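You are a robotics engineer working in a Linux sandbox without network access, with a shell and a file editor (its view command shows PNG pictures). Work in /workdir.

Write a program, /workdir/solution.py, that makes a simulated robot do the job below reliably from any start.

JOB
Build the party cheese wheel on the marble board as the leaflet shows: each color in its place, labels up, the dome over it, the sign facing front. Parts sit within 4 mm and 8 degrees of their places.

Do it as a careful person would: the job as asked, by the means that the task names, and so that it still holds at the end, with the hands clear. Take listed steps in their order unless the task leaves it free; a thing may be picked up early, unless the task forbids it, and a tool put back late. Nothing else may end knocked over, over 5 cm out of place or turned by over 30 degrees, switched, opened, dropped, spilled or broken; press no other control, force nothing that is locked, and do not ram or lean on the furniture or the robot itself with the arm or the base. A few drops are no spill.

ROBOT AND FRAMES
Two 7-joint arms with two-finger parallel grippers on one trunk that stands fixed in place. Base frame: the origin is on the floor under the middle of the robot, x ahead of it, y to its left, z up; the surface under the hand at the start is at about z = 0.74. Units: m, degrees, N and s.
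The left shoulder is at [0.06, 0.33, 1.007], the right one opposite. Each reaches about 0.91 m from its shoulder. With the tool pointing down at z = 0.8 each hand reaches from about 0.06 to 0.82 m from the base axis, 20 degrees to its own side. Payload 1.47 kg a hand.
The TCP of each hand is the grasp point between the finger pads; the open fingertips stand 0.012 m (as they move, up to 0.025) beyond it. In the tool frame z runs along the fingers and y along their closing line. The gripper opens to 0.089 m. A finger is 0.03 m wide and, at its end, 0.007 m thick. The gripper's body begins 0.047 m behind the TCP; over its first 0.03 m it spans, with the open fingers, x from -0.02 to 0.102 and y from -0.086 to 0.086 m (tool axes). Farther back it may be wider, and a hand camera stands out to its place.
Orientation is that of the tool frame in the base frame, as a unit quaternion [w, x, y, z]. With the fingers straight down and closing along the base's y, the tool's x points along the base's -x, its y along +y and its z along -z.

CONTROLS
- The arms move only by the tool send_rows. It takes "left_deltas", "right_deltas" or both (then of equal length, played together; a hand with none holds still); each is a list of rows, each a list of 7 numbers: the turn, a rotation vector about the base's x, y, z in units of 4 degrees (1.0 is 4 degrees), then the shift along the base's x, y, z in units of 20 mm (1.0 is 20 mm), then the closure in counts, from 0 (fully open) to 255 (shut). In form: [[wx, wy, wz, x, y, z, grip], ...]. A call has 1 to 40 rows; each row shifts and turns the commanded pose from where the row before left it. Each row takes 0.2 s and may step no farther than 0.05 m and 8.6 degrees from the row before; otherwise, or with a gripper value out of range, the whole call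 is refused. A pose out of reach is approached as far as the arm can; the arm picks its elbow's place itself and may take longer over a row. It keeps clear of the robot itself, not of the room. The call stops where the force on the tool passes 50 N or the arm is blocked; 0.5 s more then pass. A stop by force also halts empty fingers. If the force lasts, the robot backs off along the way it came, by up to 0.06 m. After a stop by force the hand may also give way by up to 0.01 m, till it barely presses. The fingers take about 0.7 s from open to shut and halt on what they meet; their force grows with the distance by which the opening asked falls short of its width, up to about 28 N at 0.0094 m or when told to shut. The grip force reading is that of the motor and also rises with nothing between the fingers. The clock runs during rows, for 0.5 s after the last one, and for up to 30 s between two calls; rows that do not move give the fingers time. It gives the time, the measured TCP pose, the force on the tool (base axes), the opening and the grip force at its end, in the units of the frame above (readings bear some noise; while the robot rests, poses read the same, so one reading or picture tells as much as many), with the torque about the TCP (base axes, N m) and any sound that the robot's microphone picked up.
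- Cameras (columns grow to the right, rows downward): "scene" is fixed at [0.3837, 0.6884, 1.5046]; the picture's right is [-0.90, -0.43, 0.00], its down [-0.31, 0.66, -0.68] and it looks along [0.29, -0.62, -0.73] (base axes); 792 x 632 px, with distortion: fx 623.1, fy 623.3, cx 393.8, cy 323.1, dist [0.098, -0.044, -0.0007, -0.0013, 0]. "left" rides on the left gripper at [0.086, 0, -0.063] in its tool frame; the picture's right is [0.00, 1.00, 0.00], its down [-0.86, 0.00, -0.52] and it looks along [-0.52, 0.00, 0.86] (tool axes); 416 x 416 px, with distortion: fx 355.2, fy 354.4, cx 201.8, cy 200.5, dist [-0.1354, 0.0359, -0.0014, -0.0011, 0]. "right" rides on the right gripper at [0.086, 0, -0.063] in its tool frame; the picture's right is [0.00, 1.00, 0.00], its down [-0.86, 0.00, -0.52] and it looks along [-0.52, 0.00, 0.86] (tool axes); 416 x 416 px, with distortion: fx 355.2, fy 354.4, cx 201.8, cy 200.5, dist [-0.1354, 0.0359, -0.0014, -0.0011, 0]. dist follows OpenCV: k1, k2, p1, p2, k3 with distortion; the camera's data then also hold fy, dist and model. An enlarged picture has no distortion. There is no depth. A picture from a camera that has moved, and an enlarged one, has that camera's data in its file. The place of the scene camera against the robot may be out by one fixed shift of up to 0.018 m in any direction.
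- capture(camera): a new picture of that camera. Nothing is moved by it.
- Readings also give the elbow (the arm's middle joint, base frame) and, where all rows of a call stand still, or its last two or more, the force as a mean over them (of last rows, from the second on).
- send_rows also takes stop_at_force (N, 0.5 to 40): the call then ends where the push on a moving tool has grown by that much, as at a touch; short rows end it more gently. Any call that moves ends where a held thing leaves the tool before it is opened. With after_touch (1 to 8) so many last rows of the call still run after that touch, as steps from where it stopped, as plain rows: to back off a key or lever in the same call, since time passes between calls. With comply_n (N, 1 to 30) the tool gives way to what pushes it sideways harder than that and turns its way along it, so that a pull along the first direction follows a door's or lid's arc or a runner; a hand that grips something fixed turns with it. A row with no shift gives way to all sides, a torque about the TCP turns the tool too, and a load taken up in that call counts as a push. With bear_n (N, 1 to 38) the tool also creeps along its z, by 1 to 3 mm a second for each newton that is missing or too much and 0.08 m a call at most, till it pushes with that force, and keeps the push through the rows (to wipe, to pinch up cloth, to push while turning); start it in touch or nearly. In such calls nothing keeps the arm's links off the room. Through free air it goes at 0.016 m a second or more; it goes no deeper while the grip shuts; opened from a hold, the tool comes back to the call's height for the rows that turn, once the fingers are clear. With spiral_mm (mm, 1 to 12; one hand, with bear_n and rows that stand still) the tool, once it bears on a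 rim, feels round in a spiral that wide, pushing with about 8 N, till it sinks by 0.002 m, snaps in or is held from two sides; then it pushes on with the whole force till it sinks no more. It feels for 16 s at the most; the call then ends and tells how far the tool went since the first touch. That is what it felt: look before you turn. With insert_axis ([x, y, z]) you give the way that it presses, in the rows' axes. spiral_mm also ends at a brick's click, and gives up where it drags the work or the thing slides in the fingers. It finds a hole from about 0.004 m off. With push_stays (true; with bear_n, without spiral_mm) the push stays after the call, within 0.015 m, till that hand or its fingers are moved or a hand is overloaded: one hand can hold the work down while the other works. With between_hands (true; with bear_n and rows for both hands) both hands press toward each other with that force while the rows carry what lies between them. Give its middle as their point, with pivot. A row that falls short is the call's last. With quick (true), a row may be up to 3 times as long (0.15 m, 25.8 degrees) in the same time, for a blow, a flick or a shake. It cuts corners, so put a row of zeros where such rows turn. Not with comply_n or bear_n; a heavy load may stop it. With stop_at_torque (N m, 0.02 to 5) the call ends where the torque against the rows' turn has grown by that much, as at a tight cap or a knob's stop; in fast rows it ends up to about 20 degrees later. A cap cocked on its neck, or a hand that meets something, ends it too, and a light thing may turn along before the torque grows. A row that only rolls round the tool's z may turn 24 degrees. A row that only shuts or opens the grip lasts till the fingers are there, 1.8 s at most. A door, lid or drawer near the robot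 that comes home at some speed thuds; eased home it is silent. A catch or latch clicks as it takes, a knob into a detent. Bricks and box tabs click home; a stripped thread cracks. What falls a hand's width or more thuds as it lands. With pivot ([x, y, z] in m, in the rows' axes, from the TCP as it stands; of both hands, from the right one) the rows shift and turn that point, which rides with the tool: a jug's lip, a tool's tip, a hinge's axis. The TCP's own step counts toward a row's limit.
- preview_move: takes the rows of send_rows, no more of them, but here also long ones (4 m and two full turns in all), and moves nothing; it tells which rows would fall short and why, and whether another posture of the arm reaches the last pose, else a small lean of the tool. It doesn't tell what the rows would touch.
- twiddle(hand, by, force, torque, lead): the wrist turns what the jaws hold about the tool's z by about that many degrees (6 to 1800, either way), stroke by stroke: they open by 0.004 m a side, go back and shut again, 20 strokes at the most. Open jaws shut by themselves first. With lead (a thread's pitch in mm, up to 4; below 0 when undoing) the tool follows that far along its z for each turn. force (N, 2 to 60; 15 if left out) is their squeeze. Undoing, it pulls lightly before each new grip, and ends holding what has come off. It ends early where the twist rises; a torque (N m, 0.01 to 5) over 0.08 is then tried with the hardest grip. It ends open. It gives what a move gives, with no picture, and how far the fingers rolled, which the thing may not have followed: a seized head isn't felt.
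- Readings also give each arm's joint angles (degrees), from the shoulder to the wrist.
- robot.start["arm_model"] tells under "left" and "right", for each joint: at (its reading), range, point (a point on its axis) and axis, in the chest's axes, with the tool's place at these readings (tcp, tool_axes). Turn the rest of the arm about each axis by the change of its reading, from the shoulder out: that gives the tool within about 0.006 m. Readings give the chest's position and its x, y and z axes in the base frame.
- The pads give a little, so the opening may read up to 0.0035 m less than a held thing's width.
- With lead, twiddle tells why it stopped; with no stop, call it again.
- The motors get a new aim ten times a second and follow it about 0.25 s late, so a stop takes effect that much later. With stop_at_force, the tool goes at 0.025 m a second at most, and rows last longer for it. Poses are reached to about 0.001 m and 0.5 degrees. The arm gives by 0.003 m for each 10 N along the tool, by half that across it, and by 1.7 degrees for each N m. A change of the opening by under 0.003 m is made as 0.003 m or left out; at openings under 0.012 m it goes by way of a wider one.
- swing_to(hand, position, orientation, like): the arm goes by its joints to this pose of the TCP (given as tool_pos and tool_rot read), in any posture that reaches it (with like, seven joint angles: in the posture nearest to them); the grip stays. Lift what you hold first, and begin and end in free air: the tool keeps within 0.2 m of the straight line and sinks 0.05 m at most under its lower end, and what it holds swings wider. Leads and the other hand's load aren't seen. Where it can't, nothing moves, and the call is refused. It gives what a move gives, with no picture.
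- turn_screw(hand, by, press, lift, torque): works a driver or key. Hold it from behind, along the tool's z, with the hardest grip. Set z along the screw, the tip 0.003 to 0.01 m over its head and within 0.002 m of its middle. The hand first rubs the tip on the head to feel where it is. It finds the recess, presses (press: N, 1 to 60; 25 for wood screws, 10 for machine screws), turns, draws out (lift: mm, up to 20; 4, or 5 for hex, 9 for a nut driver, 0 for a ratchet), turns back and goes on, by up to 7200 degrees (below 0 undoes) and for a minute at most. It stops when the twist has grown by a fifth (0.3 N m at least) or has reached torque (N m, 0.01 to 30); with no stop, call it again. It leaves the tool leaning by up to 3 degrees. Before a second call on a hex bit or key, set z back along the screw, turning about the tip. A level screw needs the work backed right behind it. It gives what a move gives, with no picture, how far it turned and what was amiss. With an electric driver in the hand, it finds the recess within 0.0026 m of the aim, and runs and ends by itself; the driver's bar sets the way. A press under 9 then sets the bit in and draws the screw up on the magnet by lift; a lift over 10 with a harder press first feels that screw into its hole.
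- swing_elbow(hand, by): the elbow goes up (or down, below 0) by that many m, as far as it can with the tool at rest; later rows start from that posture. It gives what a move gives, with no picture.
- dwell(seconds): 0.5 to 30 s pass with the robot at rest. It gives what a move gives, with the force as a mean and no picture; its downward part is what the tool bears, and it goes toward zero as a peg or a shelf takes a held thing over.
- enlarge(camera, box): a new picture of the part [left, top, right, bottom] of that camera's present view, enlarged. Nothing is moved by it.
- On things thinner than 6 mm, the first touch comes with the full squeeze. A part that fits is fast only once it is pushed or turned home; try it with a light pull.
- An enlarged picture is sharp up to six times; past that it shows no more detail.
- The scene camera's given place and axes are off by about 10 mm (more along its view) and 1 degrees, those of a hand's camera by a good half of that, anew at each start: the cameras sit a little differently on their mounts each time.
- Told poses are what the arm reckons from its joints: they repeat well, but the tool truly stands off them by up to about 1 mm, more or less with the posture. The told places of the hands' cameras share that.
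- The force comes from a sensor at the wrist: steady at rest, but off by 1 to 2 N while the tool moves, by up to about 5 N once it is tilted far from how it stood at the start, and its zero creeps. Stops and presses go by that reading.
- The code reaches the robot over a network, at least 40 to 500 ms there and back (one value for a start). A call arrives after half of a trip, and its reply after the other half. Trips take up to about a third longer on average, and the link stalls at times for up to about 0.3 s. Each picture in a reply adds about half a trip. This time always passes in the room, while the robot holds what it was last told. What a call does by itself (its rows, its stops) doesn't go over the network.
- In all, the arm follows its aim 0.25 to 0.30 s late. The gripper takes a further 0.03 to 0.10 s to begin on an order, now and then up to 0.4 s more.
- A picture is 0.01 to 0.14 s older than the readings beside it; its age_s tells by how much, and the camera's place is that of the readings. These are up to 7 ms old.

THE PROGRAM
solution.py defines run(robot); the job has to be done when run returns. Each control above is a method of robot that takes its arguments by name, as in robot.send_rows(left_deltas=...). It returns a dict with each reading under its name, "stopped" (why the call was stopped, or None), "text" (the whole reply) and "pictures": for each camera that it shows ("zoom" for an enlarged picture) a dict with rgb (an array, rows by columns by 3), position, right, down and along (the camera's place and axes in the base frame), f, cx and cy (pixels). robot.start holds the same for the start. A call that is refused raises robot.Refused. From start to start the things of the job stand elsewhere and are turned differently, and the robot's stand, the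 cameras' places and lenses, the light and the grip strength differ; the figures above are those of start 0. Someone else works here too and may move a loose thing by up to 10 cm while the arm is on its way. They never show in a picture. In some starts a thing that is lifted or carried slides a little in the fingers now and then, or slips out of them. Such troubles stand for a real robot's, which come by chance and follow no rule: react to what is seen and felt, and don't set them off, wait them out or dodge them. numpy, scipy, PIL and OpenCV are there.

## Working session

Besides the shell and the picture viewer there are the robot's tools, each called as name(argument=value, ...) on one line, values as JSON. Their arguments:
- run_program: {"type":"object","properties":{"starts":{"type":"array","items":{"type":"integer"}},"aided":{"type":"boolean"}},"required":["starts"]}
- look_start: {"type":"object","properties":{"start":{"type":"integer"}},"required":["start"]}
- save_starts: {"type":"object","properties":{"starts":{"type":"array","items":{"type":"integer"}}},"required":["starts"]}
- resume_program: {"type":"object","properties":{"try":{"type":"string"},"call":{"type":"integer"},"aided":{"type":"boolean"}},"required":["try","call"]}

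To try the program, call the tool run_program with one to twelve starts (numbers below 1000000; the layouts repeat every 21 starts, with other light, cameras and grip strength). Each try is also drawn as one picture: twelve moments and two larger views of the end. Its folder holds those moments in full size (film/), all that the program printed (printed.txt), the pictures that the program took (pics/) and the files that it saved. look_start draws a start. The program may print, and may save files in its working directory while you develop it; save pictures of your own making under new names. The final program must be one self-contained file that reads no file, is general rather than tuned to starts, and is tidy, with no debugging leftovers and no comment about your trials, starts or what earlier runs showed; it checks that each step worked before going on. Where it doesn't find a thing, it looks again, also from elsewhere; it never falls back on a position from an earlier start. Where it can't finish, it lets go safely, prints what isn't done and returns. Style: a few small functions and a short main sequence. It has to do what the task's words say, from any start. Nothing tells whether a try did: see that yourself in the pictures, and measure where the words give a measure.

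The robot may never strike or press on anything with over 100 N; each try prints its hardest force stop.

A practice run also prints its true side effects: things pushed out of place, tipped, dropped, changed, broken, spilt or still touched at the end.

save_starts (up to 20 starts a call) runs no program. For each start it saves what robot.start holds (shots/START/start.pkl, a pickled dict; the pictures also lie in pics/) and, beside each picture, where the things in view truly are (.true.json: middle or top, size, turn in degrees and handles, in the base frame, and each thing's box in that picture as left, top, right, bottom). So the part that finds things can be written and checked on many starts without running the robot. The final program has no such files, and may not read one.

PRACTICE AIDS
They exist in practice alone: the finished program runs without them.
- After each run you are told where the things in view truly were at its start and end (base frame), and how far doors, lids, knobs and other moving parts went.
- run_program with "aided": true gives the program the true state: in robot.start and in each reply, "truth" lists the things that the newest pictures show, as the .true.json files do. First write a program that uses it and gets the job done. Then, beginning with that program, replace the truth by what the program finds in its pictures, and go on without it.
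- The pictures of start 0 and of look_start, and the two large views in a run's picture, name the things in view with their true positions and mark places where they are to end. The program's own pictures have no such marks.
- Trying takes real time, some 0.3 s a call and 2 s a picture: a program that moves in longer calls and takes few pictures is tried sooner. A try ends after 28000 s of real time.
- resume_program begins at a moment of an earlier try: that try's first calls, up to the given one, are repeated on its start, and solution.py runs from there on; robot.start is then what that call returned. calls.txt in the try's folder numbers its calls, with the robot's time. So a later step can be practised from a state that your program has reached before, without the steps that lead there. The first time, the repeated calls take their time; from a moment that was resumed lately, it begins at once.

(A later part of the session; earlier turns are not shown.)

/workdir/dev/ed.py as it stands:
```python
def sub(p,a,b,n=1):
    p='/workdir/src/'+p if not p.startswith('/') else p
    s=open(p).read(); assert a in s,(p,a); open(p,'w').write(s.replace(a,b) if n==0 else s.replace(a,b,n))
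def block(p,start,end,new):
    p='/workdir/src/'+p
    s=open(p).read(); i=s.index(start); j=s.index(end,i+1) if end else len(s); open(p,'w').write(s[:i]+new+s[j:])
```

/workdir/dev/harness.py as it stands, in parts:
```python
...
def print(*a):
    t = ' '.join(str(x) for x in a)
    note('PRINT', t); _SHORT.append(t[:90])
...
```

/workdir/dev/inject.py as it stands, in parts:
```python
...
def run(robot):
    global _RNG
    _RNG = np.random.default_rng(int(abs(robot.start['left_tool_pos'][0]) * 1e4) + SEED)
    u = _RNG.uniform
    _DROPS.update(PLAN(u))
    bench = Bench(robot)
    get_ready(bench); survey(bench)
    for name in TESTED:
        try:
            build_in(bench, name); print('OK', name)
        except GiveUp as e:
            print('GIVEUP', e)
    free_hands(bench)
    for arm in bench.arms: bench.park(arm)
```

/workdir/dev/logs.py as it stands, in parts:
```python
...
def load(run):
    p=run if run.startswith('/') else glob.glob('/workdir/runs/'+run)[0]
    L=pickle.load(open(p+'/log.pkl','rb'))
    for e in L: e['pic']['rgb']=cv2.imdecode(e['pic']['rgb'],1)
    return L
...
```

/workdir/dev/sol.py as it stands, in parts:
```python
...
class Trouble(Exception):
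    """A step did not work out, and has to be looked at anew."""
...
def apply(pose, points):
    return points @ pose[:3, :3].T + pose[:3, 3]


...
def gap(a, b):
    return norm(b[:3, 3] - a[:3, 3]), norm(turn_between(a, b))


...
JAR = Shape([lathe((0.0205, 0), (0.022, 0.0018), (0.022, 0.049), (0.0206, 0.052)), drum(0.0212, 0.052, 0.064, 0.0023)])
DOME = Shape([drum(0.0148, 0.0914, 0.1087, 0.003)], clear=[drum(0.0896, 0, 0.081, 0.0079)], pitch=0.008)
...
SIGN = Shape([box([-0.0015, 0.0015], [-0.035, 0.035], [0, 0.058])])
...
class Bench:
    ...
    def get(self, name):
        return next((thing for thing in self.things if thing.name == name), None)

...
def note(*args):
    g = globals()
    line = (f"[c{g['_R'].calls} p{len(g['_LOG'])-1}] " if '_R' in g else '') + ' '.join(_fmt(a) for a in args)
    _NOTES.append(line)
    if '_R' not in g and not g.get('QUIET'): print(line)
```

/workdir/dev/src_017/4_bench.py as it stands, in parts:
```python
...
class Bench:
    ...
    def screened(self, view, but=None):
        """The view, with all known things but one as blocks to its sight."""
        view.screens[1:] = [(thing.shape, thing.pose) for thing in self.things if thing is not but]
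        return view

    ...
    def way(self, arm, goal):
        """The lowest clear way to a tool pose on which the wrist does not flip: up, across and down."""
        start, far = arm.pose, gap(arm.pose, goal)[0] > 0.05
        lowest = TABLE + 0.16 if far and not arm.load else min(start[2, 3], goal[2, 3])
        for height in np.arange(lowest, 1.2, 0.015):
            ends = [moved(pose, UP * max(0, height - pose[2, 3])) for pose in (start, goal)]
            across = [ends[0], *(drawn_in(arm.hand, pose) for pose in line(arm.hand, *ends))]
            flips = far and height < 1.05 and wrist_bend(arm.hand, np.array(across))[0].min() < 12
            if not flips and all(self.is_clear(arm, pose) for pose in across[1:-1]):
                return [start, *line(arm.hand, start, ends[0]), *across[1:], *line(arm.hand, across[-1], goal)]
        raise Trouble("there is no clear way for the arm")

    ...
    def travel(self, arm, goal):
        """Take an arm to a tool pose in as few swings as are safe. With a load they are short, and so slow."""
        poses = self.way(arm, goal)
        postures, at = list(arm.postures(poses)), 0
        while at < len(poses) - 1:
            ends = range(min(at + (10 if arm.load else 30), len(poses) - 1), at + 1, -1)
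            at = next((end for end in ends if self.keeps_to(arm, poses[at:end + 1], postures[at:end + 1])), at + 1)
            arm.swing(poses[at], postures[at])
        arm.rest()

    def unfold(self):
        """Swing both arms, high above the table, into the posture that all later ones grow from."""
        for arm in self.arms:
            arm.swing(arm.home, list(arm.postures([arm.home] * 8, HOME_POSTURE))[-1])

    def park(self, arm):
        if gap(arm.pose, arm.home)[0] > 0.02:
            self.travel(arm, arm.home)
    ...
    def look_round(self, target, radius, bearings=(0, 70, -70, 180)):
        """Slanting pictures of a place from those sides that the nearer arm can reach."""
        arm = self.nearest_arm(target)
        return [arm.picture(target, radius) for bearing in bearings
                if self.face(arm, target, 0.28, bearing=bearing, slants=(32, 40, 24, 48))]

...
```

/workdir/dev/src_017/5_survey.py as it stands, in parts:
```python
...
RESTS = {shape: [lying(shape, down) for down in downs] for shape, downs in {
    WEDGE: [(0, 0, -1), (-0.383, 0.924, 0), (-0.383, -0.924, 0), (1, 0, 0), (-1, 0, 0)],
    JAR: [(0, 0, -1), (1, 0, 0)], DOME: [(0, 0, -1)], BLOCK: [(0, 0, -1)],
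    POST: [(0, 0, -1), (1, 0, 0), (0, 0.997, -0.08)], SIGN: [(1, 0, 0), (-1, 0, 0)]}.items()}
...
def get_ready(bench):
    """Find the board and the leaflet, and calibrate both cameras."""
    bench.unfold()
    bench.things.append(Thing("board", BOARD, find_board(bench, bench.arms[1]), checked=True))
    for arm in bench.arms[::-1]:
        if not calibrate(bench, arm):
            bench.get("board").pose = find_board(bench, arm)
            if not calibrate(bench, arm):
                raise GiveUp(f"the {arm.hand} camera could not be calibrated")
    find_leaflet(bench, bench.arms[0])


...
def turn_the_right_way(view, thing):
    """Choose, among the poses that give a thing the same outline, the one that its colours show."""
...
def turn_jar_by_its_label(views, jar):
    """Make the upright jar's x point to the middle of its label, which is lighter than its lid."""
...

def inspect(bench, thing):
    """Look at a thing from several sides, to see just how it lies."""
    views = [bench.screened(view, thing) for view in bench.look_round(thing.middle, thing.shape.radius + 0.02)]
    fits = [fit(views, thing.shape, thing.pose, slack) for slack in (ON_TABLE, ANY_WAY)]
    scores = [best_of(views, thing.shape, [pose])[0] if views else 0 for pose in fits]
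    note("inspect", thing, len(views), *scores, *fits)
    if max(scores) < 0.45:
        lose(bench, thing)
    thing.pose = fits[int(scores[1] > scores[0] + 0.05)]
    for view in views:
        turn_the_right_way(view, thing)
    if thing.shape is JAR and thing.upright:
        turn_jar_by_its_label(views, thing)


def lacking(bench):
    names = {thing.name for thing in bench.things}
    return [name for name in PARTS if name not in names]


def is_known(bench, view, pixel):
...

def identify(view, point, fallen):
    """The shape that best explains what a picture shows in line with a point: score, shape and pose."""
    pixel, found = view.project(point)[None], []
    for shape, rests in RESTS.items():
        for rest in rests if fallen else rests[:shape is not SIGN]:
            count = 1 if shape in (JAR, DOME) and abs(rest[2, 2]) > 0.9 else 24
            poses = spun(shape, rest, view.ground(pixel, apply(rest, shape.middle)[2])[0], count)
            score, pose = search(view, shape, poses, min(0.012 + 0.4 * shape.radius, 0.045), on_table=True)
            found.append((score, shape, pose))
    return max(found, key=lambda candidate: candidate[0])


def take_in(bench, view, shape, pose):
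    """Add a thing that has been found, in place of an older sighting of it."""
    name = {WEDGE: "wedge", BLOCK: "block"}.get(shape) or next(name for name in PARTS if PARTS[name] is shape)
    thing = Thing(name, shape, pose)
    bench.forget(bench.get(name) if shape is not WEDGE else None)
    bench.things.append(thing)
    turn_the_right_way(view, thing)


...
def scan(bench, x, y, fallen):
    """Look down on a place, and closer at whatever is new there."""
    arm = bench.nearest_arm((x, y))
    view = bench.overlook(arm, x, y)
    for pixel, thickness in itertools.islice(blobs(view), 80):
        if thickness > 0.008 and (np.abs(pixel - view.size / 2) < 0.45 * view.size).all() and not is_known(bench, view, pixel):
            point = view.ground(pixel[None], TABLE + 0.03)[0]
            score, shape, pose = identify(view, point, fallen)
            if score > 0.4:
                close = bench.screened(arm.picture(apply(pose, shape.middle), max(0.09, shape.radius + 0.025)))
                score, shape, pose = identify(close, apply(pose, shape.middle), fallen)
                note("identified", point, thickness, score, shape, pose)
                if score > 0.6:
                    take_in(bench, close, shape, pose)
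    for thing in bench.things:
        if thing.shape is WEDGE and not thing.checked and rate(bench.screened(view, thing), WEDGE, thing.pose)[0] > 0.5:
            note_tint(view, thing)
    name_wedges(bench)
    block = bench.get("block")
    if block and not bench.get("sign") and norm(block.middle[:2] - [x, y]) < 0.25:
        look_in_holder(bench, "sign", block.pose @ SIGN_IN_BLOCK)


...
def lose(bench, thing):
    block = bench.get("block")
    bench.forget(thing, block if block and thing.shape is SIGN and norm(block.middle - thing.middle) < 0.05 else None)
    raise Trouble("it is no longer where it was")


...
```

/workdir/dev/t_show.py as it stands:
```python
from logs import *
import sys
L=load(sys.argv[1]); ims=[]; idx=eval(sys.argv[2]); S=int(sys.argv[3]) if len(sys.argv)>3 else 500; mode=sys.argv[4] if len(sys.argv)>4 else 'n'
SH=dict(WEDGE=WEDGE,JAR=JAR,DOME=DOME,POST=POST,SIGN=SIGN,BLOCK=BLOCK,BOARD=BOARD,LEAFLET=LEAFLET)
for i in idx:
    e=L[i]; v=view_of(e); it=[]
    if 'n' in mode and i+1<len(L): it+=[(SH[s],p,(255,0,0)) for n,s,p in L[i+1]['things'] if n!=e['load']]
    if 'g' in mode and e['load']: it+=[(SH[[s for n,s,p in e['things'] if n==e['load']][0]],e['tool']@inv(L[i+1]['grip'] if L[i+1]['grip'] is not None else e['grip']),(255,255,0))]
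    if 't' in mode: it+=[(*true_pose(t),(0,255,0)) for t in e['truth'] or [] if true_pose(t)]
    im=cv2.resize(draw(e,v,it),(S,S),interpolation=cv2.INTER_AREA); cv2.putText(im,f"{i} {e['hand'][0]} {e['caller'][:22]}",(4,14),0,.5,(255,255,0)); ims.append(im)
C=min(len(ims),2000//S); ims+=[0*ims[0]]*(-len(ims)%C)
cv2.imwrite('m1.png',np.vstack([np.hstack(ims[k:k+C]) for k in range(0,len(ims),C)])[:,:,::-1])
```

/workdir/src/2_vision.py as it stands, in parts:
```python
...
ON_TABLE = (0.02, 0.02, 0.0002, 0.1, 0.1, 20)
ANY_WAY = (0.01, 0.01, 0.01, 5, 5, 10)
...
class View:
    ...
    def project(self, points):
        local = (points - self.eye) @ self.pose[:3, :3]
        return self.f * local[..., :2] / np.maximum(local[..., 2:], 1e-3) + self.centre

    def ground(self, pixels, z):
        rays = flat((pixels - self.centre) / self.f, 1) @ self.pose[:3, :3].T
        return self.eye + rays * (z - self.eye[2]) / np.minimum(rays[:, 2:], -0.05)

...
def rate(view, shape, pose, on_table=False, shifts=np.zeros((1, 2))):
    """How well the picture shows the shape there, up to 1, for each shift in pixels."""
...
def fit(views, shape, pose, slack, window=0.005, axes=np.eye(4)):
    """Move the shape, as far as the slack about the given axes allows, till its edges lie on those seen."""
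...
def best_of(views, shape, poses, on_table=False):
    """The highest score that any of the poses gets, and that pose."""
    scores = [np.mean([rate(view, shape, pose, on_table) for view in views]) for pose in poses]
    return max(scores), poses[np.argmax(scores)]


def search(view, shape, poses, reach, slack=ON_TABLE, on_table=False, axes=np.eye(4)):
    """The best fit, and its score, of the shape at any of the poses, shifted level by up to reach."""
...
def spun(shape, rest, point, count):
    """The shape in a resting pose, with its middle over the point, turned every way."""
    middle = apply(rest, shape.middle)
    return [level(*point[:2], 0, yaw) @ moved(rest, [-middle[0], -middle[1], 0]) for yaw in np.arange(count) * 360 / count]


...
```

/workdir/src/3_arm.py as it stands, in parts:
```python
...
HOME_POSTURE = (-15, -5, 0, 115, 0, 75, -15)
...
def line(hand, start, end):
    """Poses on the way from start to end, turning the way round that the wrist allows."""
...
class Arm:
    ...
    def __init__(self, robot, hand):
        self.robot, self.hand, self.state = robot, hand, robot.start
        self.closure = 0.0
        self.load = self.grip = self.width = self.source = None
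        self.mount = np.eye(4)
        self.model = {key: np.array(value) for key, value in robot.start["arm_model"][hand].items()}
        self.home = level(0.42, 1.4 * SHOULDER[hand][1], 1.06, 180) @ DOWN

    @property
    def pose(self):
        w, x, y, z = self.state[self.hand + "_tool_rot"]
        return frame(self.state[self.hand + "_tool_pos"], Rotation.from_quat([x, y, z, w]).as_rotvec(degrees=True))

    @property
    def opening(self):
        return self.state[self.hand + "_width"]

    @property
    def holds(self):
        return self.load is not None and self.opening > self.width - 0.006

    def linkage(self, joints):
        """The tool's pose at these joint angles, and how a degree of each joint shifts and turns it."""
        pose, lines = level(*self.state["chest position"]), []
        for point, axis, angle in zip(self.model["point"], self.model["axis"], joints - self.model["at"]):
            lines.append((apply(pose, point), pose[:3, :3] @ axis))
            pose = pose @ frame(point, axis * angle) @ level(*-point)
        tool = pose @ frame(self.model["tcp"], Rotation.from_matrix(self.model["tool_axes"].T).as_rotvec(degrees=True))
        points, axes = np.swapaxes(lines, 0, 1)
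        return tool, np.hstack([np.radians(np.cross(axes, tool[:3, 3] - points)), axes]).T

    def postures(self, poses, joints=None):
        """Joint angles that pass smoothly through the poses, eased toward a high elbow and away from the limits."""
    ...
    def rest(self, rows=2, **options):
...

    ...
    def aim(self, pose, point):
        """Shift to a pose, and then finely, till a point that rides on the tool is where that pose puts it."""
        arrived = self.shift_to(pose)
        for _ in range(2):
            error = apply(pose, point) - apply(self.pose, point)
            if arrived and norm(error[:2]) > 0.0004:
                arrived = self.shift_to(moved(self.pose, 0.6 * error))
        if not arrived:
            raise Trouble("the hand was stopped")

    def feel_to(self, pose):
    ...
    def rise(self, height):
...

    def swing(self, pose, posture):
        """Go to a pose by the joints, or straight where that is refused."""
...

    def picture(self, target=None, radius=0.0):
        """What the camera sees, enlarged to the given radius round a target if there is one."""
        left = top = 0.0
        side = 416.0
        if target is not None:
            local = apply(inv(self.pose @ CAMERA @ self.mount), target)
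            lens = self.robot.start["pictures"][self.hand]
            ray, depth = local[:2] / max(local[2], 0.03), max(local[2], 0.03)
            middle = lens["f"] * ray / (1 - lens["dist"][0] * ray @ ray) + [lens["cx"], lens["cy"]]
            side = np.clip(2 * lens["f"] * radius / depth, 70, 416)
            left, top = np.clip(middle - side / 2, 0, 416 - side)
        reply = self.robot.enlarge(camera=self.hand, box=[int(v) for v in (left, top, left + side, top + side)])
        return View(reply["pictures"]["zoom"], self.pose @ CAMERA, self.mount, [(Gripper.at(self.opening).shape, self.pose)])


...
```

```bash
cd /workdir/runs && for s in 2 4 6; do echo == $s; grep -E "PRINT|truth|SOUND|STOPPED|INJECT|plan|REFUSED|lid|calls" 018_start$s/notes.txt | cut -c1-190 | awk '/INJECT/{f=1} f' | uniq -f2 -c ; done | head -230
```

```text
== 2
      1 [c98 p32] INJECT swiss 0.05 55 0.01
      1 [c103 p32] PRINT swiss: INJECTED drop
      1 [c123 p38] plan swiss right 2 15.14 184 0.044 <402.1 -306.3 776.8 yaw -74.2 lean 7/-0> <411.6 -299.7 758.7 yaw 112.5 tilt 90.0>
      1 [c165 p47] plan swiss right 1 7.894 25 0.052 <433.5 -332.0 776.8 yaw 113.0 lean -27/23> <420.0 -320.0 740.0 yaw 30.0 tilt 0.0>
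      1 [c195 p52] plan swiss right 1 4.173 20 0.052 <418.2 -316.8 787.6 yaw 119.9 lean 15/-0> <638.3 -8.5 760.0 yaw 44.9 tilt 0.0>
      1 [c198 p52]    truth edam che [0.533, -0.288, 0.762] 150 -> [0.477, -0.355, 0.762] 149 tilt 0
      1 [c225 p57] PRINT OK swiss
      1 [c237 p60] plan jar right 1 5.087 74 0.044 <776.1 -198.4 815.1 yaw 140.0 lean 30/0> <600.1 -45.5 760.0 yaw 179.9 tilt 0.0>
      1 [c246 p62] INJECT jar 0.035 40 0.01
      1 [c251 p62] PRINT jar: INJECTED drop
      1 [c269 p67] plan jar right 1 5.815 74 0.044 <800.9 -220.9 814.5 yaw 143.0 lean 30/0> <600.1 -45.5 760.0 yaw 179.9 tilt 0.0>
      1 [c296 p72] PRINT OK jar
      1 [c296 p72] plan dome left 1 4.2 2 0.03 <742.2 366.9 854.7 yaw 164.6 lean 15/-0> <600.7 -45.5 760.0 yaw -0.1 tilt 0.0>
      1 [c311 p74] INJECT dome 0.03 0 0.01
      1 [c315 p74] PRINT dome: INJECTED drop
      1 [c325 p79] plan dome left 1 4.2 2 0.03 <742.2 360.1 854.7 yaw 150.0 lean 15/-0> <600.7 -45.5 760.0 yaw -0.1 tilt 0.0>
      1 [c352 p84] PRINT OK dome
      1 [c352 p84] plan post right 1 4.573 2 0.032 <585.0 -367.6 860.3 yaw -164.5 lean 30/-0> <721.9 -47.1 764.0 yaw -0.1 tilt 0.0>
      1 [c367 p86] INJECT post 0.03 0 0.01241
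      1 [c371 p86] PRINT post: INJECTED drop
      1 [c379 p89] plan post right 1 4.577 2 0.032 <585.4 -367.4 860.3 yaw -164.5 lean 30/-0> <721.9 -47.1 764.0 yaw 179.9 tilt 0.0>
      1 [c407 p94] PRINT OK post
      1 [c407 p94] plan sign right 1 4.311 2 0.07 <688.4 -431.8 800.2 yaw -166.5 lean 29/0> <722.1 -46.0 868.1 yaw -0.2 tilt 0.0>
      1 [c418 p96] INJECT sign 0.01801 0 0.006192
      1 [c422 p96] PRINT sign: INJECTED drop
      1 [c432 p99] plan sign right 1 4.552 2 0.07 <685.2 -433.2 799.6 yaw -166.7 lean 33/0> <722.1 -46.0 868.1 yaw -0.2 tilt 0.0>
      1 [c460 p103]    truth wheel pr [0.723, -0.045, 0.897] -90 -> [0.72, -0.044, 0.897] -90 tilt 4
      1 [c472 p107] PRINT OK sign
      1 [c475 p107] calls 475 pictures 108 cpu 53
== 4
      1 [c100 p33] INJECT swiss 0.05 55 0.01
      1 [c105 p33] PRINT swiss: INJECTED drop
     11 [c125 p39] PRINT swiss: it is no longer where it was
      1 [c303 p99] PRINT GIVEUP the swiss could not be placed
      1 [c319 p103] plan jar right 1 4 14 0.044 <636.3 -152.5 790.3 yaw -64.0 lean 15/0> <650.2 5.9 760.0 yaw -179.9 tilt 0.0>
      1 [c329 p105] INJECT jar 0.035 40 0.01
      1 [c334 p105] PRINT jar: INJECTED drop
      1 [c343 p108] lid [105.41480255126953, 74.34819793701172, 61.14860153198242] [88.01629638671875, 73.14929962158203, 76.20089721679688]
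      1 [c356 p112] lid [108.75279998779297, 74.9229965209961, 59.44200134277344] [89.13179779052734, 73.72859954833984, 77.052001953125]
      1 [c356 p112] lid [114.44760131835938, 83.16130065917969, 70.86620330810547] [61.47719955444336, 32.00189971923828, 28.526199340820312]
      1 [c356 p112] lid [112.7499008178711, 84.94640350341797, 76.31800079345703] [102.11399841308594, 89.63150024414062, 93.47789764404297]
      1 [c356 p112] lid [88.4011001586914, 58.50299835205078, 43.38990020751953] [62.092899322509766, 46.37699890136719, 49.341400146484375]
      1 [c356 p112] plan jar right 1 7.097 27 0.044 <552.9 -142.0 776.7 yaw -67.7 lean -29/-15> <540.0 -200.0 740.0 yaw 120.0 tilt 0.0>
      1 [c361 p113] lid [103.46019744873047, 81.67510223388672, 75.88849639892578] [120.90440368652344, 116.30079650878906, 120.16529846191406]
      1 [c398 p121] plan jar right 1 4 24 0.044 <539.5 -195.0 790.2 yaw 106.0 lean 15/0> <650.2 5.9 760.0 yaw -179.9 tilt 0.0>
      1 [c425 p126] PRINT OK jar
      1 [c425 p126] plan dome left 1 4.2 2 0.03 <727.5 381.0 854.5 yaw -133.4 lean 15/0> <649.3 5.0 760.0 yaw -105.3 tilt 0.0>
      1 [c439 p128] INJECT dome 0.03 0 0.01
      1 [c443 p128] PRINT dome: INJECTED drop
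      1 [c451 p131] plan dome left 1 4.2 2 0.03 <732.6 386.5 854.7 yaw 147.8 lean 15/-0> <649.3 5.0 760.0 yaw -0.3 tilt 0.0>
      1 [c481 p136] PRINT OK dome
      1 [c481 p136] plan post right 1 5.217 2 0.032 <812.3 -402.3 860.2 yaw 151.6 lean 30/-0> <772.3 5.8 764.0 yaw -180.0 tilt 0.0>
      1 [c494 p138] INJECT post 0.03 0 0.0004612
      1 [c498 p138] PRINT post: INJECTED drop
      1 [c506 p141] plan post right 1 5.238 2 0.032 <814.2 -401.8 860.2 yaw 151.8 lean 30/0> <772.3 5.8 764.0 yaw -180.0 tilt 0.0>
      1 [c536 p146] PRINT OK post
      1 [c536 p146] plan sign right 1 5.27 10 0.07 <776.2 -284.4 792.8 yaw 173.1 lean 30/-0> <771.4 5.3 867.9 yaw -0.2 tilt 0.0>
      1 [c546 p148] INJECT sign 0.02595 0 0.00435
      1 [c550 p148] PRINT sign: INJECTED drop
      1 [c559 p150] plan sign right 1 5.248 10 0.07 <776.5 -285.5 792.9 yaw 173.0 lean 29/-0> <771.4 5.3 867.9 yaw -0.2 tilt 0.0>
      1 [c598 p158] PRINT OK sign
      1 [c601 p158] calls 601 pictures 159 cpu 80
== 6
      1 [c98 p32] INJECT swiss 0.05 55 0.01
      1 [c103 p32] PRINT swiss: INJECTED drop
      1 [c124 p38] plan swiss right 1 10.67 7 0.052 <451.7 -492.5 779.7 yaw 92.7 lean -27/-23> <500.0 -320.0 740.0 yaw -150.0 tilt 0.0>
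      1 [c153 p43] plan swiss right 1 4.168 18 0.052 <499.4 -320.9 782.3 yaw -60.4 lean 15/-0> <638.4 -56.5 760.0 yaw 44.9 tilt 0.0>
      1 [c178 p48] PRINT OK swiss
      1 [c188 p51] plan jar right 1 4.584 22 0.044 <759.7 -499.2 802.2 yaw -157.0 lean 15/0> <600.0 -95.7 760.0 yaw 179.9 tilt 0.0>
      1 [c200 p53] INJECT jar 0.035 40 0.01
      1 [c205 p53] PRINT jar: INJECTED drop
      1 [c223 p58] plan jar right 1 5.329 36 0.044 <793.2 -477.5 807.3 yaw -148.0 lean 30/0> <600.0 -95.7 760.0 yaw 179.9 tilt 0.0>
      1 [c236 p60] STOPPED send_rows stopped in row 5 (right hand): the held thing left the tool; the commanded pose is now the measured one
      1 [c236 p60] PRINT jar: the hand was stopped as it rose
      1 [c253 p65] plan jar right 1 5.364 38 0.044 <792.3 -475.5 806.9 yaw -146.0 lean 30/0> <600.0 -95.7 760.0 yaw 179.9 tilt 0.0>
      1 [c283 p70] PRINT OK jar
      1 [c283 p70] plan dome left 1 4.481 2 0.03 <770.8 207.8 852.5 yaw 134.1 lean 30/-0> <600.3 -95.4 760.0 yaw -0.1 tilt 0.0>
      1 [c298 p72] INJECT dome 0.03 0 0.01
      1 [c302 p72] PRINT dome: INJECTED drop
      1 [c309 p74] plan dome left 1 4.481 2 0.03 <767.6 198.0 852.8 yaw 132.7 lean 30/-0> <600.3 -95.4 760.0 yaw -0.1 tilt 0.0>
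      1 [c337 p79] PRINT OK dome
      1 [c337 p79] plan post right 1 4.268 2 0.032 <721.3 -250.1 862.1 yaw 177.0 lean 15/0> <722.2 -94.8 764.0 yaw 180.0 tilt 0.0>
      1 [c352 p81] INJECT post 0.03 0 0.0008245
      1 [c356 p81] PRINT post: INJECTED drop
      1 [c365 p85] plan post right 1 4.268 2 0.032 <722.0 -250.9 862.2 yaw -174.5 lean 15/0> <722.2 -94.8 764.0 yaw -0.0 tilt 0.0>
      1 [c391 p90] PRINT OK post
      1 [c391 p90] plan sign right 1 4.225 6 0.07 <670.6 -486.4 794.0 yaw -162.9 lean 14/0> <722.1 -96.0 868.0 yaw -0.1 tilt 0.0>
      1 [c401 p92] INJECT sign 0.02219 0 0.0003652
      1 [c405 p92] PRINT sign: INJECTED drop
      1 [c414 p94] plan sign right 1 4.227 6 0.07 <671.2 -486.3 794.1 yaw -162.9 lean 13/0> <722.1 -96.0 868.0 yaw -0.1 tilt 0.0>
      1 [c439 p98]    truth wheel pr [0.723, -0.094, 0.897] -90 -> [0.721, -0.095, 0.897] -90 tilt 2
      1 [c451 p102] PRINT OK sign
      1 [c454 p102] calls 454 pictures 103 cpu 48
```

```bash
cd /workdir/dev && python3 - <<'E'
import pickle,numpy as np
S=pickle.load(open('/workdir/runs/018_start0/states.pkl','rb'))
for c,name,k,r in S:
    if (c in (98,99,100,105,126,135,150,160,176,182,190,200,203,204,205,206,207,208,209,210,211,218,220,221,223,225,227,229)) :
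        print(c,name,r['right_joint angles'],r['right_tool_pos'],r['right_elbow'],np.round(k.get('like',[]),0), r['stopped'])
E
grep -E "^(22[0-9])" ../runs/018_start0/calls.txt | cut -c1-400; grep -v REFUSED ../runs/018_start4/notes.txt | awk '/c100 /{f=1} f' | head -30 | cut -c1-220
```

```text
99 send_rows [1.1, 21.5, -1.4, 122.9, 38.0, 51.9, -135.3] [0.5081, -0.2425, 0.7859] [0.2162, -0.328, 1.2601] [] None
100 send_rows [1.0, 21.4, -1.4, 123.0, 38.0, 51.9, -135.3] [0.5072, -0.243, 0.7862] [0.216, -0.3279, 1.261] [] None
105 send_rows [26.3, 6.3, -4.1, 125.3, -30.4, 55.1, -65.4] [0.5105, -0.2338, 0.8858] [0.137, -0.296, 1.2923] [] None
135 send_rows [13.8, 28.7, 0.7, 109.6, -8.6, 67.5, -12.1] [0.4886, -0.2491, 0.7805] [0.2408, -0.2851, 1.239] [] None
150 send_rows [33.1, 47.7, -7.7, 87.3, -24.6, 97.8, 154.2] [0.4871, -0.2481, 0.7979] [0.2751, -0.198, 1.1658] [] None
160 swing_to [6.9, -41.7, 1.7, 164.8, -36.5, 19.8, 23.8] [0.4413, -0.2828, 0.99] [-0.0952, -0.3469, 1.2609] [  7. -42.   2. 165. -37.  20.  24.] None
182 send_rows [8.1, 32.8, -1.2, 95.6, 7.9, 85.4, 42.6] [0.4997, -0.2447, 0.8276] [0.261, -0.303, 1.2252] [] None
190 swing_to [16.3, 11.2, -0.3, 125.3, -15.3, 54.0, 105.7] [0.4894, -0.25, 0.837] [0.164, -0.3001, 1.284] [ 14.  11.   2. 125. -16.  54. 106.] None
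200 send_rows [33.4, 39.4, -6.1, 94.3, -27.3, 94.0, 154.7] [0.4862, -0.242, 0.8269] [0.252, -0.2099, 1.2001] [] None
203 swing_to [36.2, 12.3, -4.3, 135.5, -63.3, 57.7, 143.1] [0.4828, -0.2465, 0.8301] [0.1541, -0.266, 1.2821] [ 39.  12.  -7. 135. -63.  57. 143.] None
204 swing_to [27.7, -1.4, -11.6, 151.0, -109.2, 26.9, 140.3] [0.481, -0.2507, 0.8318] [0.1041, -0.319, 1.3008] [  27.   -1.  -11.  151. -108.   27.  140.] None
205 swing_to [84.7, -68.1, -92.4, 156.8, -126.3, 45.9, 73.0] [0.48, -0.2542, 0.8349] [0.087, -0.6058, 1.114] [  20.    0.   -8.  144. -190.    6.  190.] None
206 swing_to [83.1, -65.4, -95.7, 153.4, -117.0, 33.2, 52.2] [0.479, -0.2545, 0.8345] [0.0789, -0.6029, 1.1242] [  58.   -2.  -44.  148. -231.   10.  221.] None
207 swing_to [101.7, -27.5, -104.4, 137.5, -168.6, -4.6, 125.2] [0.479, -0.2552, 0.835] [0.139, -0.4631, 1.261] [ 106.  -15.  -94.  145. -232.    1.  209.] None
208 swing_to [104.7, -29.6, -107.5, 133.9, -171.4, -9.8, 121.6] [0.4784, -0.2559, 0.8354] [0.149, -0.4709, 1.2539] [ 105.  -30. -102.  134. -191.   -9.  146.] None
209 swing_to [158.8, -45.2, -156.6, 86.6, -169.6, -67.9, 53.0] [0.4744, -0.2633, 0.8402] [0.293, -0.398, 1.1789] [ 160.  -45. -159.   87. -168.  -68.   52.] None
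210 swing_to [162.7, -46.2, -159.6, 83.7, -170.7, -71.0, 48.4] [0.4735, -0.2641, 0.8403] [0.3001, -0.386, 1.1739] [ 165.  -46. -163.   84. -168.  -71.   47.] None
211 send_rows [162.6, -46.2, -159.5, 83.7, -170.7, -71.0, 48.5] [0.4735, -0.2637, 0.8405] [0.3001, -0.386, 1.1739] [] None
218 send_rows [162.1, -49.0, -158.9, 83.6, -171.9, -68.7, 48.2] [0.474, -0.2648, 0.8159] [0.3069, -0.39, 1.1619] [] None
220 swing_to [163.6, -46.5, -155.7, 81.7, -167.7, -64.9, 65.3] [0.5064, -0.2157, 0.8465] [0.302, -0.3791, 1.1739] [ 165.  -46. -157.   82. -166.  -65.   65.] None
221 swing_to [175.8, -46.2, -154.0, 77.1, -170.0, -43.9, 115.3] [0.5875, -0.0954, 0.8453] [0.3051, -0.3249, 1.176] [ 176.  -46. -154.   77. -170.  -44.  115.] None
223 send_rows [176.5, -46.2, -152.9, 77.0, -172.4, -41.8, 120.7] [0.5937, -0.0868, 0.8455] [0.3048, -0.3211, 1.1758] [] None
225 send_rows [176.5, -46.1, -152.3, 77.3, -173.5, -41.2, 122.7] [0.5939, -0.0848, 0.846] [0.3039, -0.3212, 1.177] [] None
227 send_rows [176.4, -45.9, -152.2, 77.7, -173.0, -40.2, 123.2] [0.5956, -0.082, 0.8458] [0.3039, -0.3212, 1.177] [] None
229 send_rows [175.9, -46.2, -151.3, 77.6, -173.8, -39.9, 124.5] [0.5968, -0.0815, 0.8456] [0.305, -0.3219, 1.1759] [] None
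220 329.2 s swing_to
221 331.1 s swing_to
222 332.3 s send_rows
223 333.4 s send_rows
224 334.6 s send_rows
225 335.8 s send_rows
226 336.9 s send_rows
227 337.2 s enlarge
228 338.5 s send_rows
229 340.4 s send_rows
[c100 p33] gripped swiss 0.0528 0.053
[c100 p33] INJECT swiss 0.05 55 0.01
[c105 p33] PRINT swiss: INJECTED drop
[c112 p35] identified [0.6582, -0.2269, 0.77] 0.05263 0.8928 WEDGE <640.1 -212.5 758.7 yaw 138.1 tilt 90.0>
[c112 p35] label -0.04438 105 [230.9807, 372.6233]
[c125 p39] inspect swiss 4 0.294 0.3547 <638.4 -214.6 758.8 yaw 138.3 tilt 90.0> <638.2 -215.1 759.1 yaw 144.1 tilt 91.7>
[c125 p39] PRINT swiss: it is no longer where it was
[c129 p41] identified [0.6562, -0.2265, 0.77] 0.05266 0.9016 WEDGE <640.2 -212.6 758.7 yaw 138.6 tilt 90.0>
[c129 p41] label 0.002834 105 [293.5774, 461.6002]
[c142 p45] inspect swiss 4 0.2784 0.3571 <638.3 -215.0 759.0 yaw 138.7 tilt 90.0> <638.1 -215.2 759.0 yaw 143.2 tilt 91.5>
[c142 p45] PRINT swiss: it is no longer where it was
[c146 p47] identified [0.6576, -0.2256, 0.77] 0.05269 0.9022 WEDGE <640.4 -212.7 758.7 yaw 138.4 tilt 90.0>
[c146 p47] label 0.002461 105 [312.5807, 464.5029]
[c159 p51] inspect swiss 4 0.2785 0.3638 <638.1 -214.6 758.9 yaw 138.4 tilt 90.0> <638.2 -214.9 759.4 yaw 143.7 tilt 91.7>
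[c159 p51] PRINT swiss: it is no longer where it was
[c163 p53] identified [0.6589, -0.225, 0.77] 0.05267 0.9017 WEDGE <640.8 -212.9 758.7 yaw 138.6 tilt 90.0>
[c163 p53] label 0.001777 105 [286.5269, 454.8211]
[c178 p57] inspect swiss 4 0.2993 0.3701 <638.1 -215.2 759.1 yaw 138.5 tilt 90.0> <637.3 -216.0 760.0 yaw 143.2 tilt 91.2>
[c178 p57] PRINT swiss: it is no longer where it was
[c182 p59] identified [0.6551, -0.2278, 0.77] 0.05267 0.9023 WEDGE <640.0 -212.9 758.7 yaw 138.6 tilt 90.0>
[c182 p59] label 0.003942 105 [297.4788, 453.4318]
[c195 p63] inspect swiss 4 0.2814 0.3536 <638.3 -214.8 759.0 yaw 138.7 tilt 90.1> <638.0 -215.4 759.5 yaw 144.9 tilt 91.9>
[c195 p63] PRINT swiss: it is no longer where it was
[c199 p65] identified [0.6569, -0.2265, 0.77] 0.05312 0.8971 WEDGE <640.3 -212.8 758.7 yaw 138.6 tilt 90.0>
[c199 p65] label 0.00345 105 [284.6288, 442.0737]
[c214 p69] inspect swiss 4 0.3026 0.362 <638.1 -215.8 758.9 yaw 139.1 tilt 90.0> <637.5 -216.4 760.0 yaw 145.2 tilt 91.6>
[c214 p69] PRINT swiss: it is no longer where it was
[c218 p71] identified [0.6586, -0.2245, 0.77] 0.05319 0.897 WEDGE <640.5 -212.9 758.7 yaw 138.7 tilt 90.0>
[c218 p71] label 0.002878 105 [276.7066, 424.1016]
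[c233 p75] inspect swiss 4 0.28 0.3628 <638.1 -215.6 759.0 yaw 138.9 tilt 90.0> <637.5 -216.3 759.7 yaw 145.0 tilt 91.6>
```

```bash
cd /workdir/dev && python3 t_show.py 018_start4 "[34,35,36,37,38,39]" 400 g; python3 - <<'E'
import pickle,numpy as np,glob
for p in sorted(glob.glob('/workdir/runs/01[678]*')):
    S=pickle.load(open(p+'/states.pkl','rb'))[3:]
    out=[]
    for h in ('left','right'):
        J=np.array([r[h+'_joint angles'] for c,n,k,r in S]); out.append(f"{h[0]} min {J.min(0).round().astype(int)} max {J.max(0).round().astype(int)}")
    print(p[-11:],*out, open(p+'/notes.txt').read().count('REFUSED'))
E
```

```text
/016_start1 l min [ -18  -54  -16   47  -41   21 -145] max [ 47  63  14 153  54  85 110] r min [ -21  -53  -32   59  -64    7 -144] max [ 61  57  16 151  33  82 152] 0
/016_start8 l min [ -18  -54  -13   50  -57   11 -139] max [ 48  59  18 151  35  92 117] r min [ -19  -53  -16   50  -50    1 -163] max [ 49  61  17 156  40  92 164] 0
017_start10 l min [ -18  -52  -10   46  -55   10 -138] max [ 53  61  19 151  30  79 112] r min [ -18  -53  -12   61  -45    7 -116] max [ 49  48  13 157  42  89 166] 0
017_start11 l min [ -18  -50  -15   52  -31   16 -109] max [ 56  53  18 150  54  88 109] r min [ -13  -52  -12   70  -42   14 -164] max [ 53  48  13 155  45  87 152] 0
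017_start12 l min [ -18  -46  -25   45  -63   19 -118] max [ 63  66  26 148  31  78 117] r min [ -18  -49  -11   60  -42   15 -152] max [ 47  56  13 163  42  86 154] 0
017_start13 l min [ -16  -50  -21   52  -29   19 -136] max [ 73  62  15 150  54  87 109] r min [ -31  -52  -11   54  -43   15 -157] max [ 62  46  13 151  46  88 133] 0
017_start14 l min [ -17  -53  -10   49  -52   22 -107] max [ 51  48  15 151  30  85 115] r min [ -24  -53  -15   44  -58    8 -152] max [ 73  63  13 151  42  79 166] 0
017_start15 l min [ -17  -53  -12   49  -42   15 -123] max [ 51  51  14 151  52  97 141] r min [ -21  -53  -25   54  -69    8 -162] max [ 56  48  15 151  49  81 143] 0
017_start16 l min [ -18  -52  -14   49  -30   18 -108] max [ 50  53  16 151  53  85 107] r min [ -26  -54  -21   46  -47   12 -154] max [ 58  67  18 154  43  81 119] 0
017_start17 l min [ -17  -53  -11   50  -42   15 -139] max [ 48  51  14 151  52  96 117] r min [ -20  -53  -20   44  -35    1 -160] max [ 49  51  12 151  62  94 147] 0
017_start18 l min [ -18  -53  -10   49  -39   21 -130] max [ 62  60  15 151  54  85 140] r min [ -26  -53  -23   60  -38    5 -160] max [ 59  53  17 159  48  80 141] 0
017_start19 l min [ -17  -50  -19   53  -35   12 -108] max [ 72  54  16 150  53  87 142] r min [ -12  -52  -11   69  -43   16 -148] max [ 43  48  12 151  44  88 155] 0
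017_start20 l min [ -17  -54  -11   50  -43   16 -139] max [ 48  47  14 152  52  95 133] r min [ -35  -53  -28   45  -77    2 -149] max [ 60  56  36 151  39  94 160] 0
/017_start9 l min [ -17  -53  -13   62  -55   13 -146] max [ 57  53  14 151  35  89 120] r min [ -16  -51  -24   64  -60    4 -130] max [ 63  49  13 150  68  80 158] 0
/018_start0 l min [ -18  -54   -9   48  -53   16 -130] max [ 59  60  14 152  41  81 110] r min [ -24  -68 -162   23 -174  -91 -163] max [177  90  24 165  45 108 176] 159
/018_start2 l min [ -17  -52   -9   70  -56   19 -113] max [ 54  39  14 151  29  78 112] r min [ -26  -54  -47   62  -57    2 -164] max [ 54  62  35 170 109 113 161] 0
/018_start4 l min [ -18  -54   -9   57  -30   21 -131] max [ 48  38  14 152  54  86 110] r min [ -10  -53  -12   55  -51   15 -167] max [ 48  56  16 154  51 104 166] 0
/018_start6 l min [ -17  -50  -11   57  -55   14 -108] max [ 57  43  16 150  26  82 108] r min [ -57  -52  -25   67  -49    7 -161] max [ 39  56  51 157  54  97 161] 0
```

View /workdir/dev/m1.png

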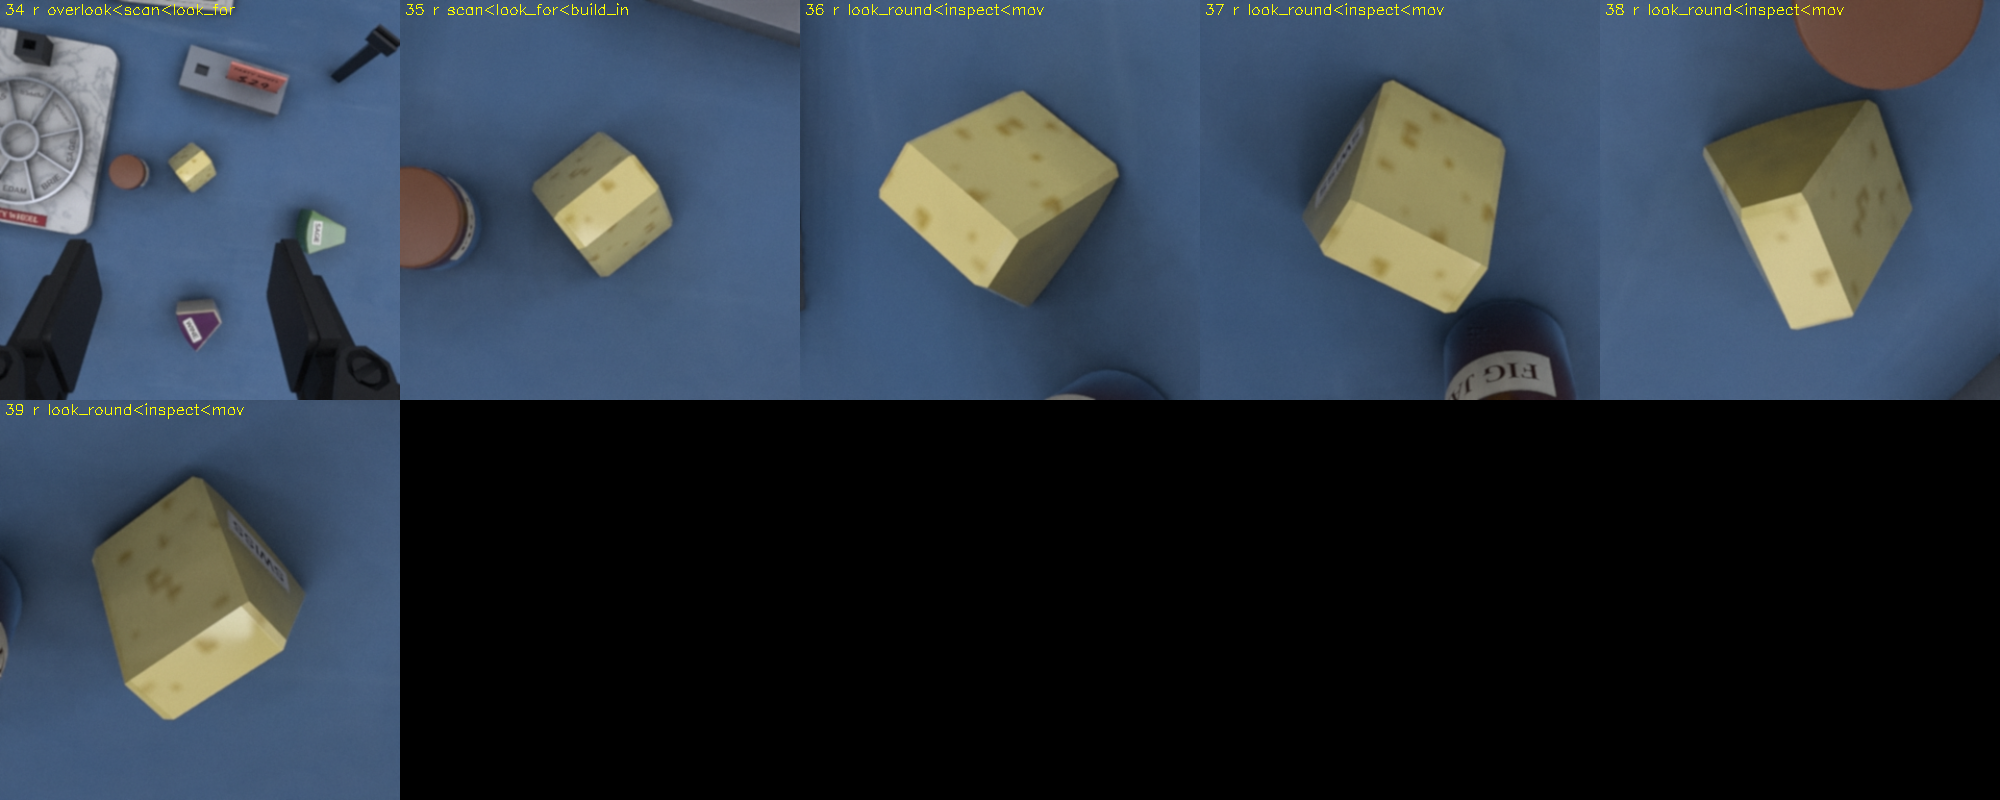

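```bash
cd /workdir/dev && python3 - <<'E'
from ed import *
sub('4_bench.py',"""        start, far = arm.pose, gap(arm.pose, goal)[0] > 0.05
""","""        start, far = arm.pose, len(line(arm.hand, arm.pose, goal)) > 4
""")
sub('4_bench.py',"""        arm.rest()

    def unfold(self):
        \"\"\"Swing both arms, high above the table, into the posture that all later ones grow from.\"\"\"
        for arm in self.arms:
            arm.swing(arm.home, list(arm.postures([arm.home] * 8, HOME_POSTURE))[-1])

    def park(self, arm):
""","""        arm.rest()
        if gap(arm.pose, goal)[0] > 0.01:
            raise Trouble("the arm fell short")

    def park(self, arm):
""")
sub('4_bench.py',"""        poses = self.way(arm, goal)
        postures, at""","""        if arm.flipped and not arm.load:
            arm.unfold()
        poses = self.way(arm, goal)
        postures, at""")
sub('3_arm.py',"""    def linkage(self, joints):""","""    @property
    def flipped(self):
        _, _, upper_arm, _, forearm, bend, _ = self.state[self.hand + "_joint angles"]
        return abs(upper_arm) > 75 or abs(forearm) > 130 or bend < -25

    def linkage(self, joints):""")
sub('3_arm.py',"""    def picture(self, target=None, radius=0.0):""","""    def unfold(self):
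        \"\"\"Swing, high above the table, into the posture that all later ones grow from.\"\"\"
        self.rise(max(0.0, 1.02 - self.pose[2, 3]))
        self.swing(self.home, list(self.postures([self.home] * 8, HOME_POSTURE))[-1])

    def picture(self, target=None, radius=0.0):""")
sub('3_arm.py',"""        if not arrived:
            raise Trouble("the hand was stopped")
""","""        if not arrived or gap(self.pose, pose)[0] > 0.004:
            raise Trouble("the hand did not get there")
""")
sub('5_survey.py',"""    bench.unfold()
""","""    for arm in bench.arms:
        arm.unfold()
""")
block('5_survey.py','def inspect(bench, thing):','def lacking','''def inspect(bench, thing):
    """Look at a thing from several sides, to see just how it lies."""
    shape = thing.shape
    views = [bench.screened(view, thing) for view in bench.look_round(thing.middle, shape.radius + 0.02)]
    guesses = [thing.pose]
    if not thing.upright:
        guesses += [sight_resting(view, shape, rest, thing.middle)[1] for view in views[:2] for rest in RESTS[shape]]
    (score, pose), (tilted_score, tilted) = (best_of(views, shape, [fit(views, shape, guess, slack) for guess in guesses])
                                             for slack in (ON_TABLE, ANY_WAY))
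    note("inspect", thing, len(views), score, tilted_score, pose, tilted)
    if max(score, tilted_score) < 0.45:
        lose(bench, thing)
    thing.pose = tilted if tilted_score > score + 0.05 else pose
    for view in views:
        turn_the_right_way(view, thing)
    if shape is JAR and thing.upright:
        turn_jar_by_its_label(views, thing)


''')
block('5_survey.py','def identify(view, point, fallen):','def take_in','''def sight_resting(view, shape, rest, point):
    """The score and pose of a shape that rests in a given way, in line with a point."""
    middle = view.ground(view.project(point)[None], apply(rest, shape.middle)[2])[0]
    poses = spun(shape, rest, middle, 1 if shape in (JAR, DOME) and abs(rest[2, 2]) > 0.9 else 24)
    return search(view, shape, poses, min(0.012 + 0.4 * shape.radius, 0.045), on_table=True)


def identify(view, point, fallen):
    """The shape that best explains what a picture shows in line with a point: score, pose and shape."""
    ways = [(shape, rest) for shape, rests in RESTS.items() for rest in (rests if fallen else rests[:shape is not SIGN])]
    return max(((*sight_resting(view, shape, rest, point), shape) for shape, rest in ways), key=lambda found: found[0])


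''')
sub('5_survey.py',"score, shape, pose = identify(","score, pose, shape = identify(",0)
sub('2_vision.py',"scores = [np.mean([rate(view, shape, pose, on_table) for view in views]) for pose in poses]","scores = [np.mean([rate(view, shape, pose, on_table)[0] for view in views] or [0]) for pose in poses]")
E
cat > inj2.py <<'E'
SEED = 0
TESTED = ['swiss', 'post', 'sign']
PLAN = lambda u: dict(swiss=(0.05, 55, 0.01), post=(0.04, u(20, 35), u(0, 0.02)), sign=(u(0.03, 0.05), u(8, 30), u(0, 0.01)))
E
./build.sh dev/inject.py dev/inj2.py
```

```text
(no output)
```

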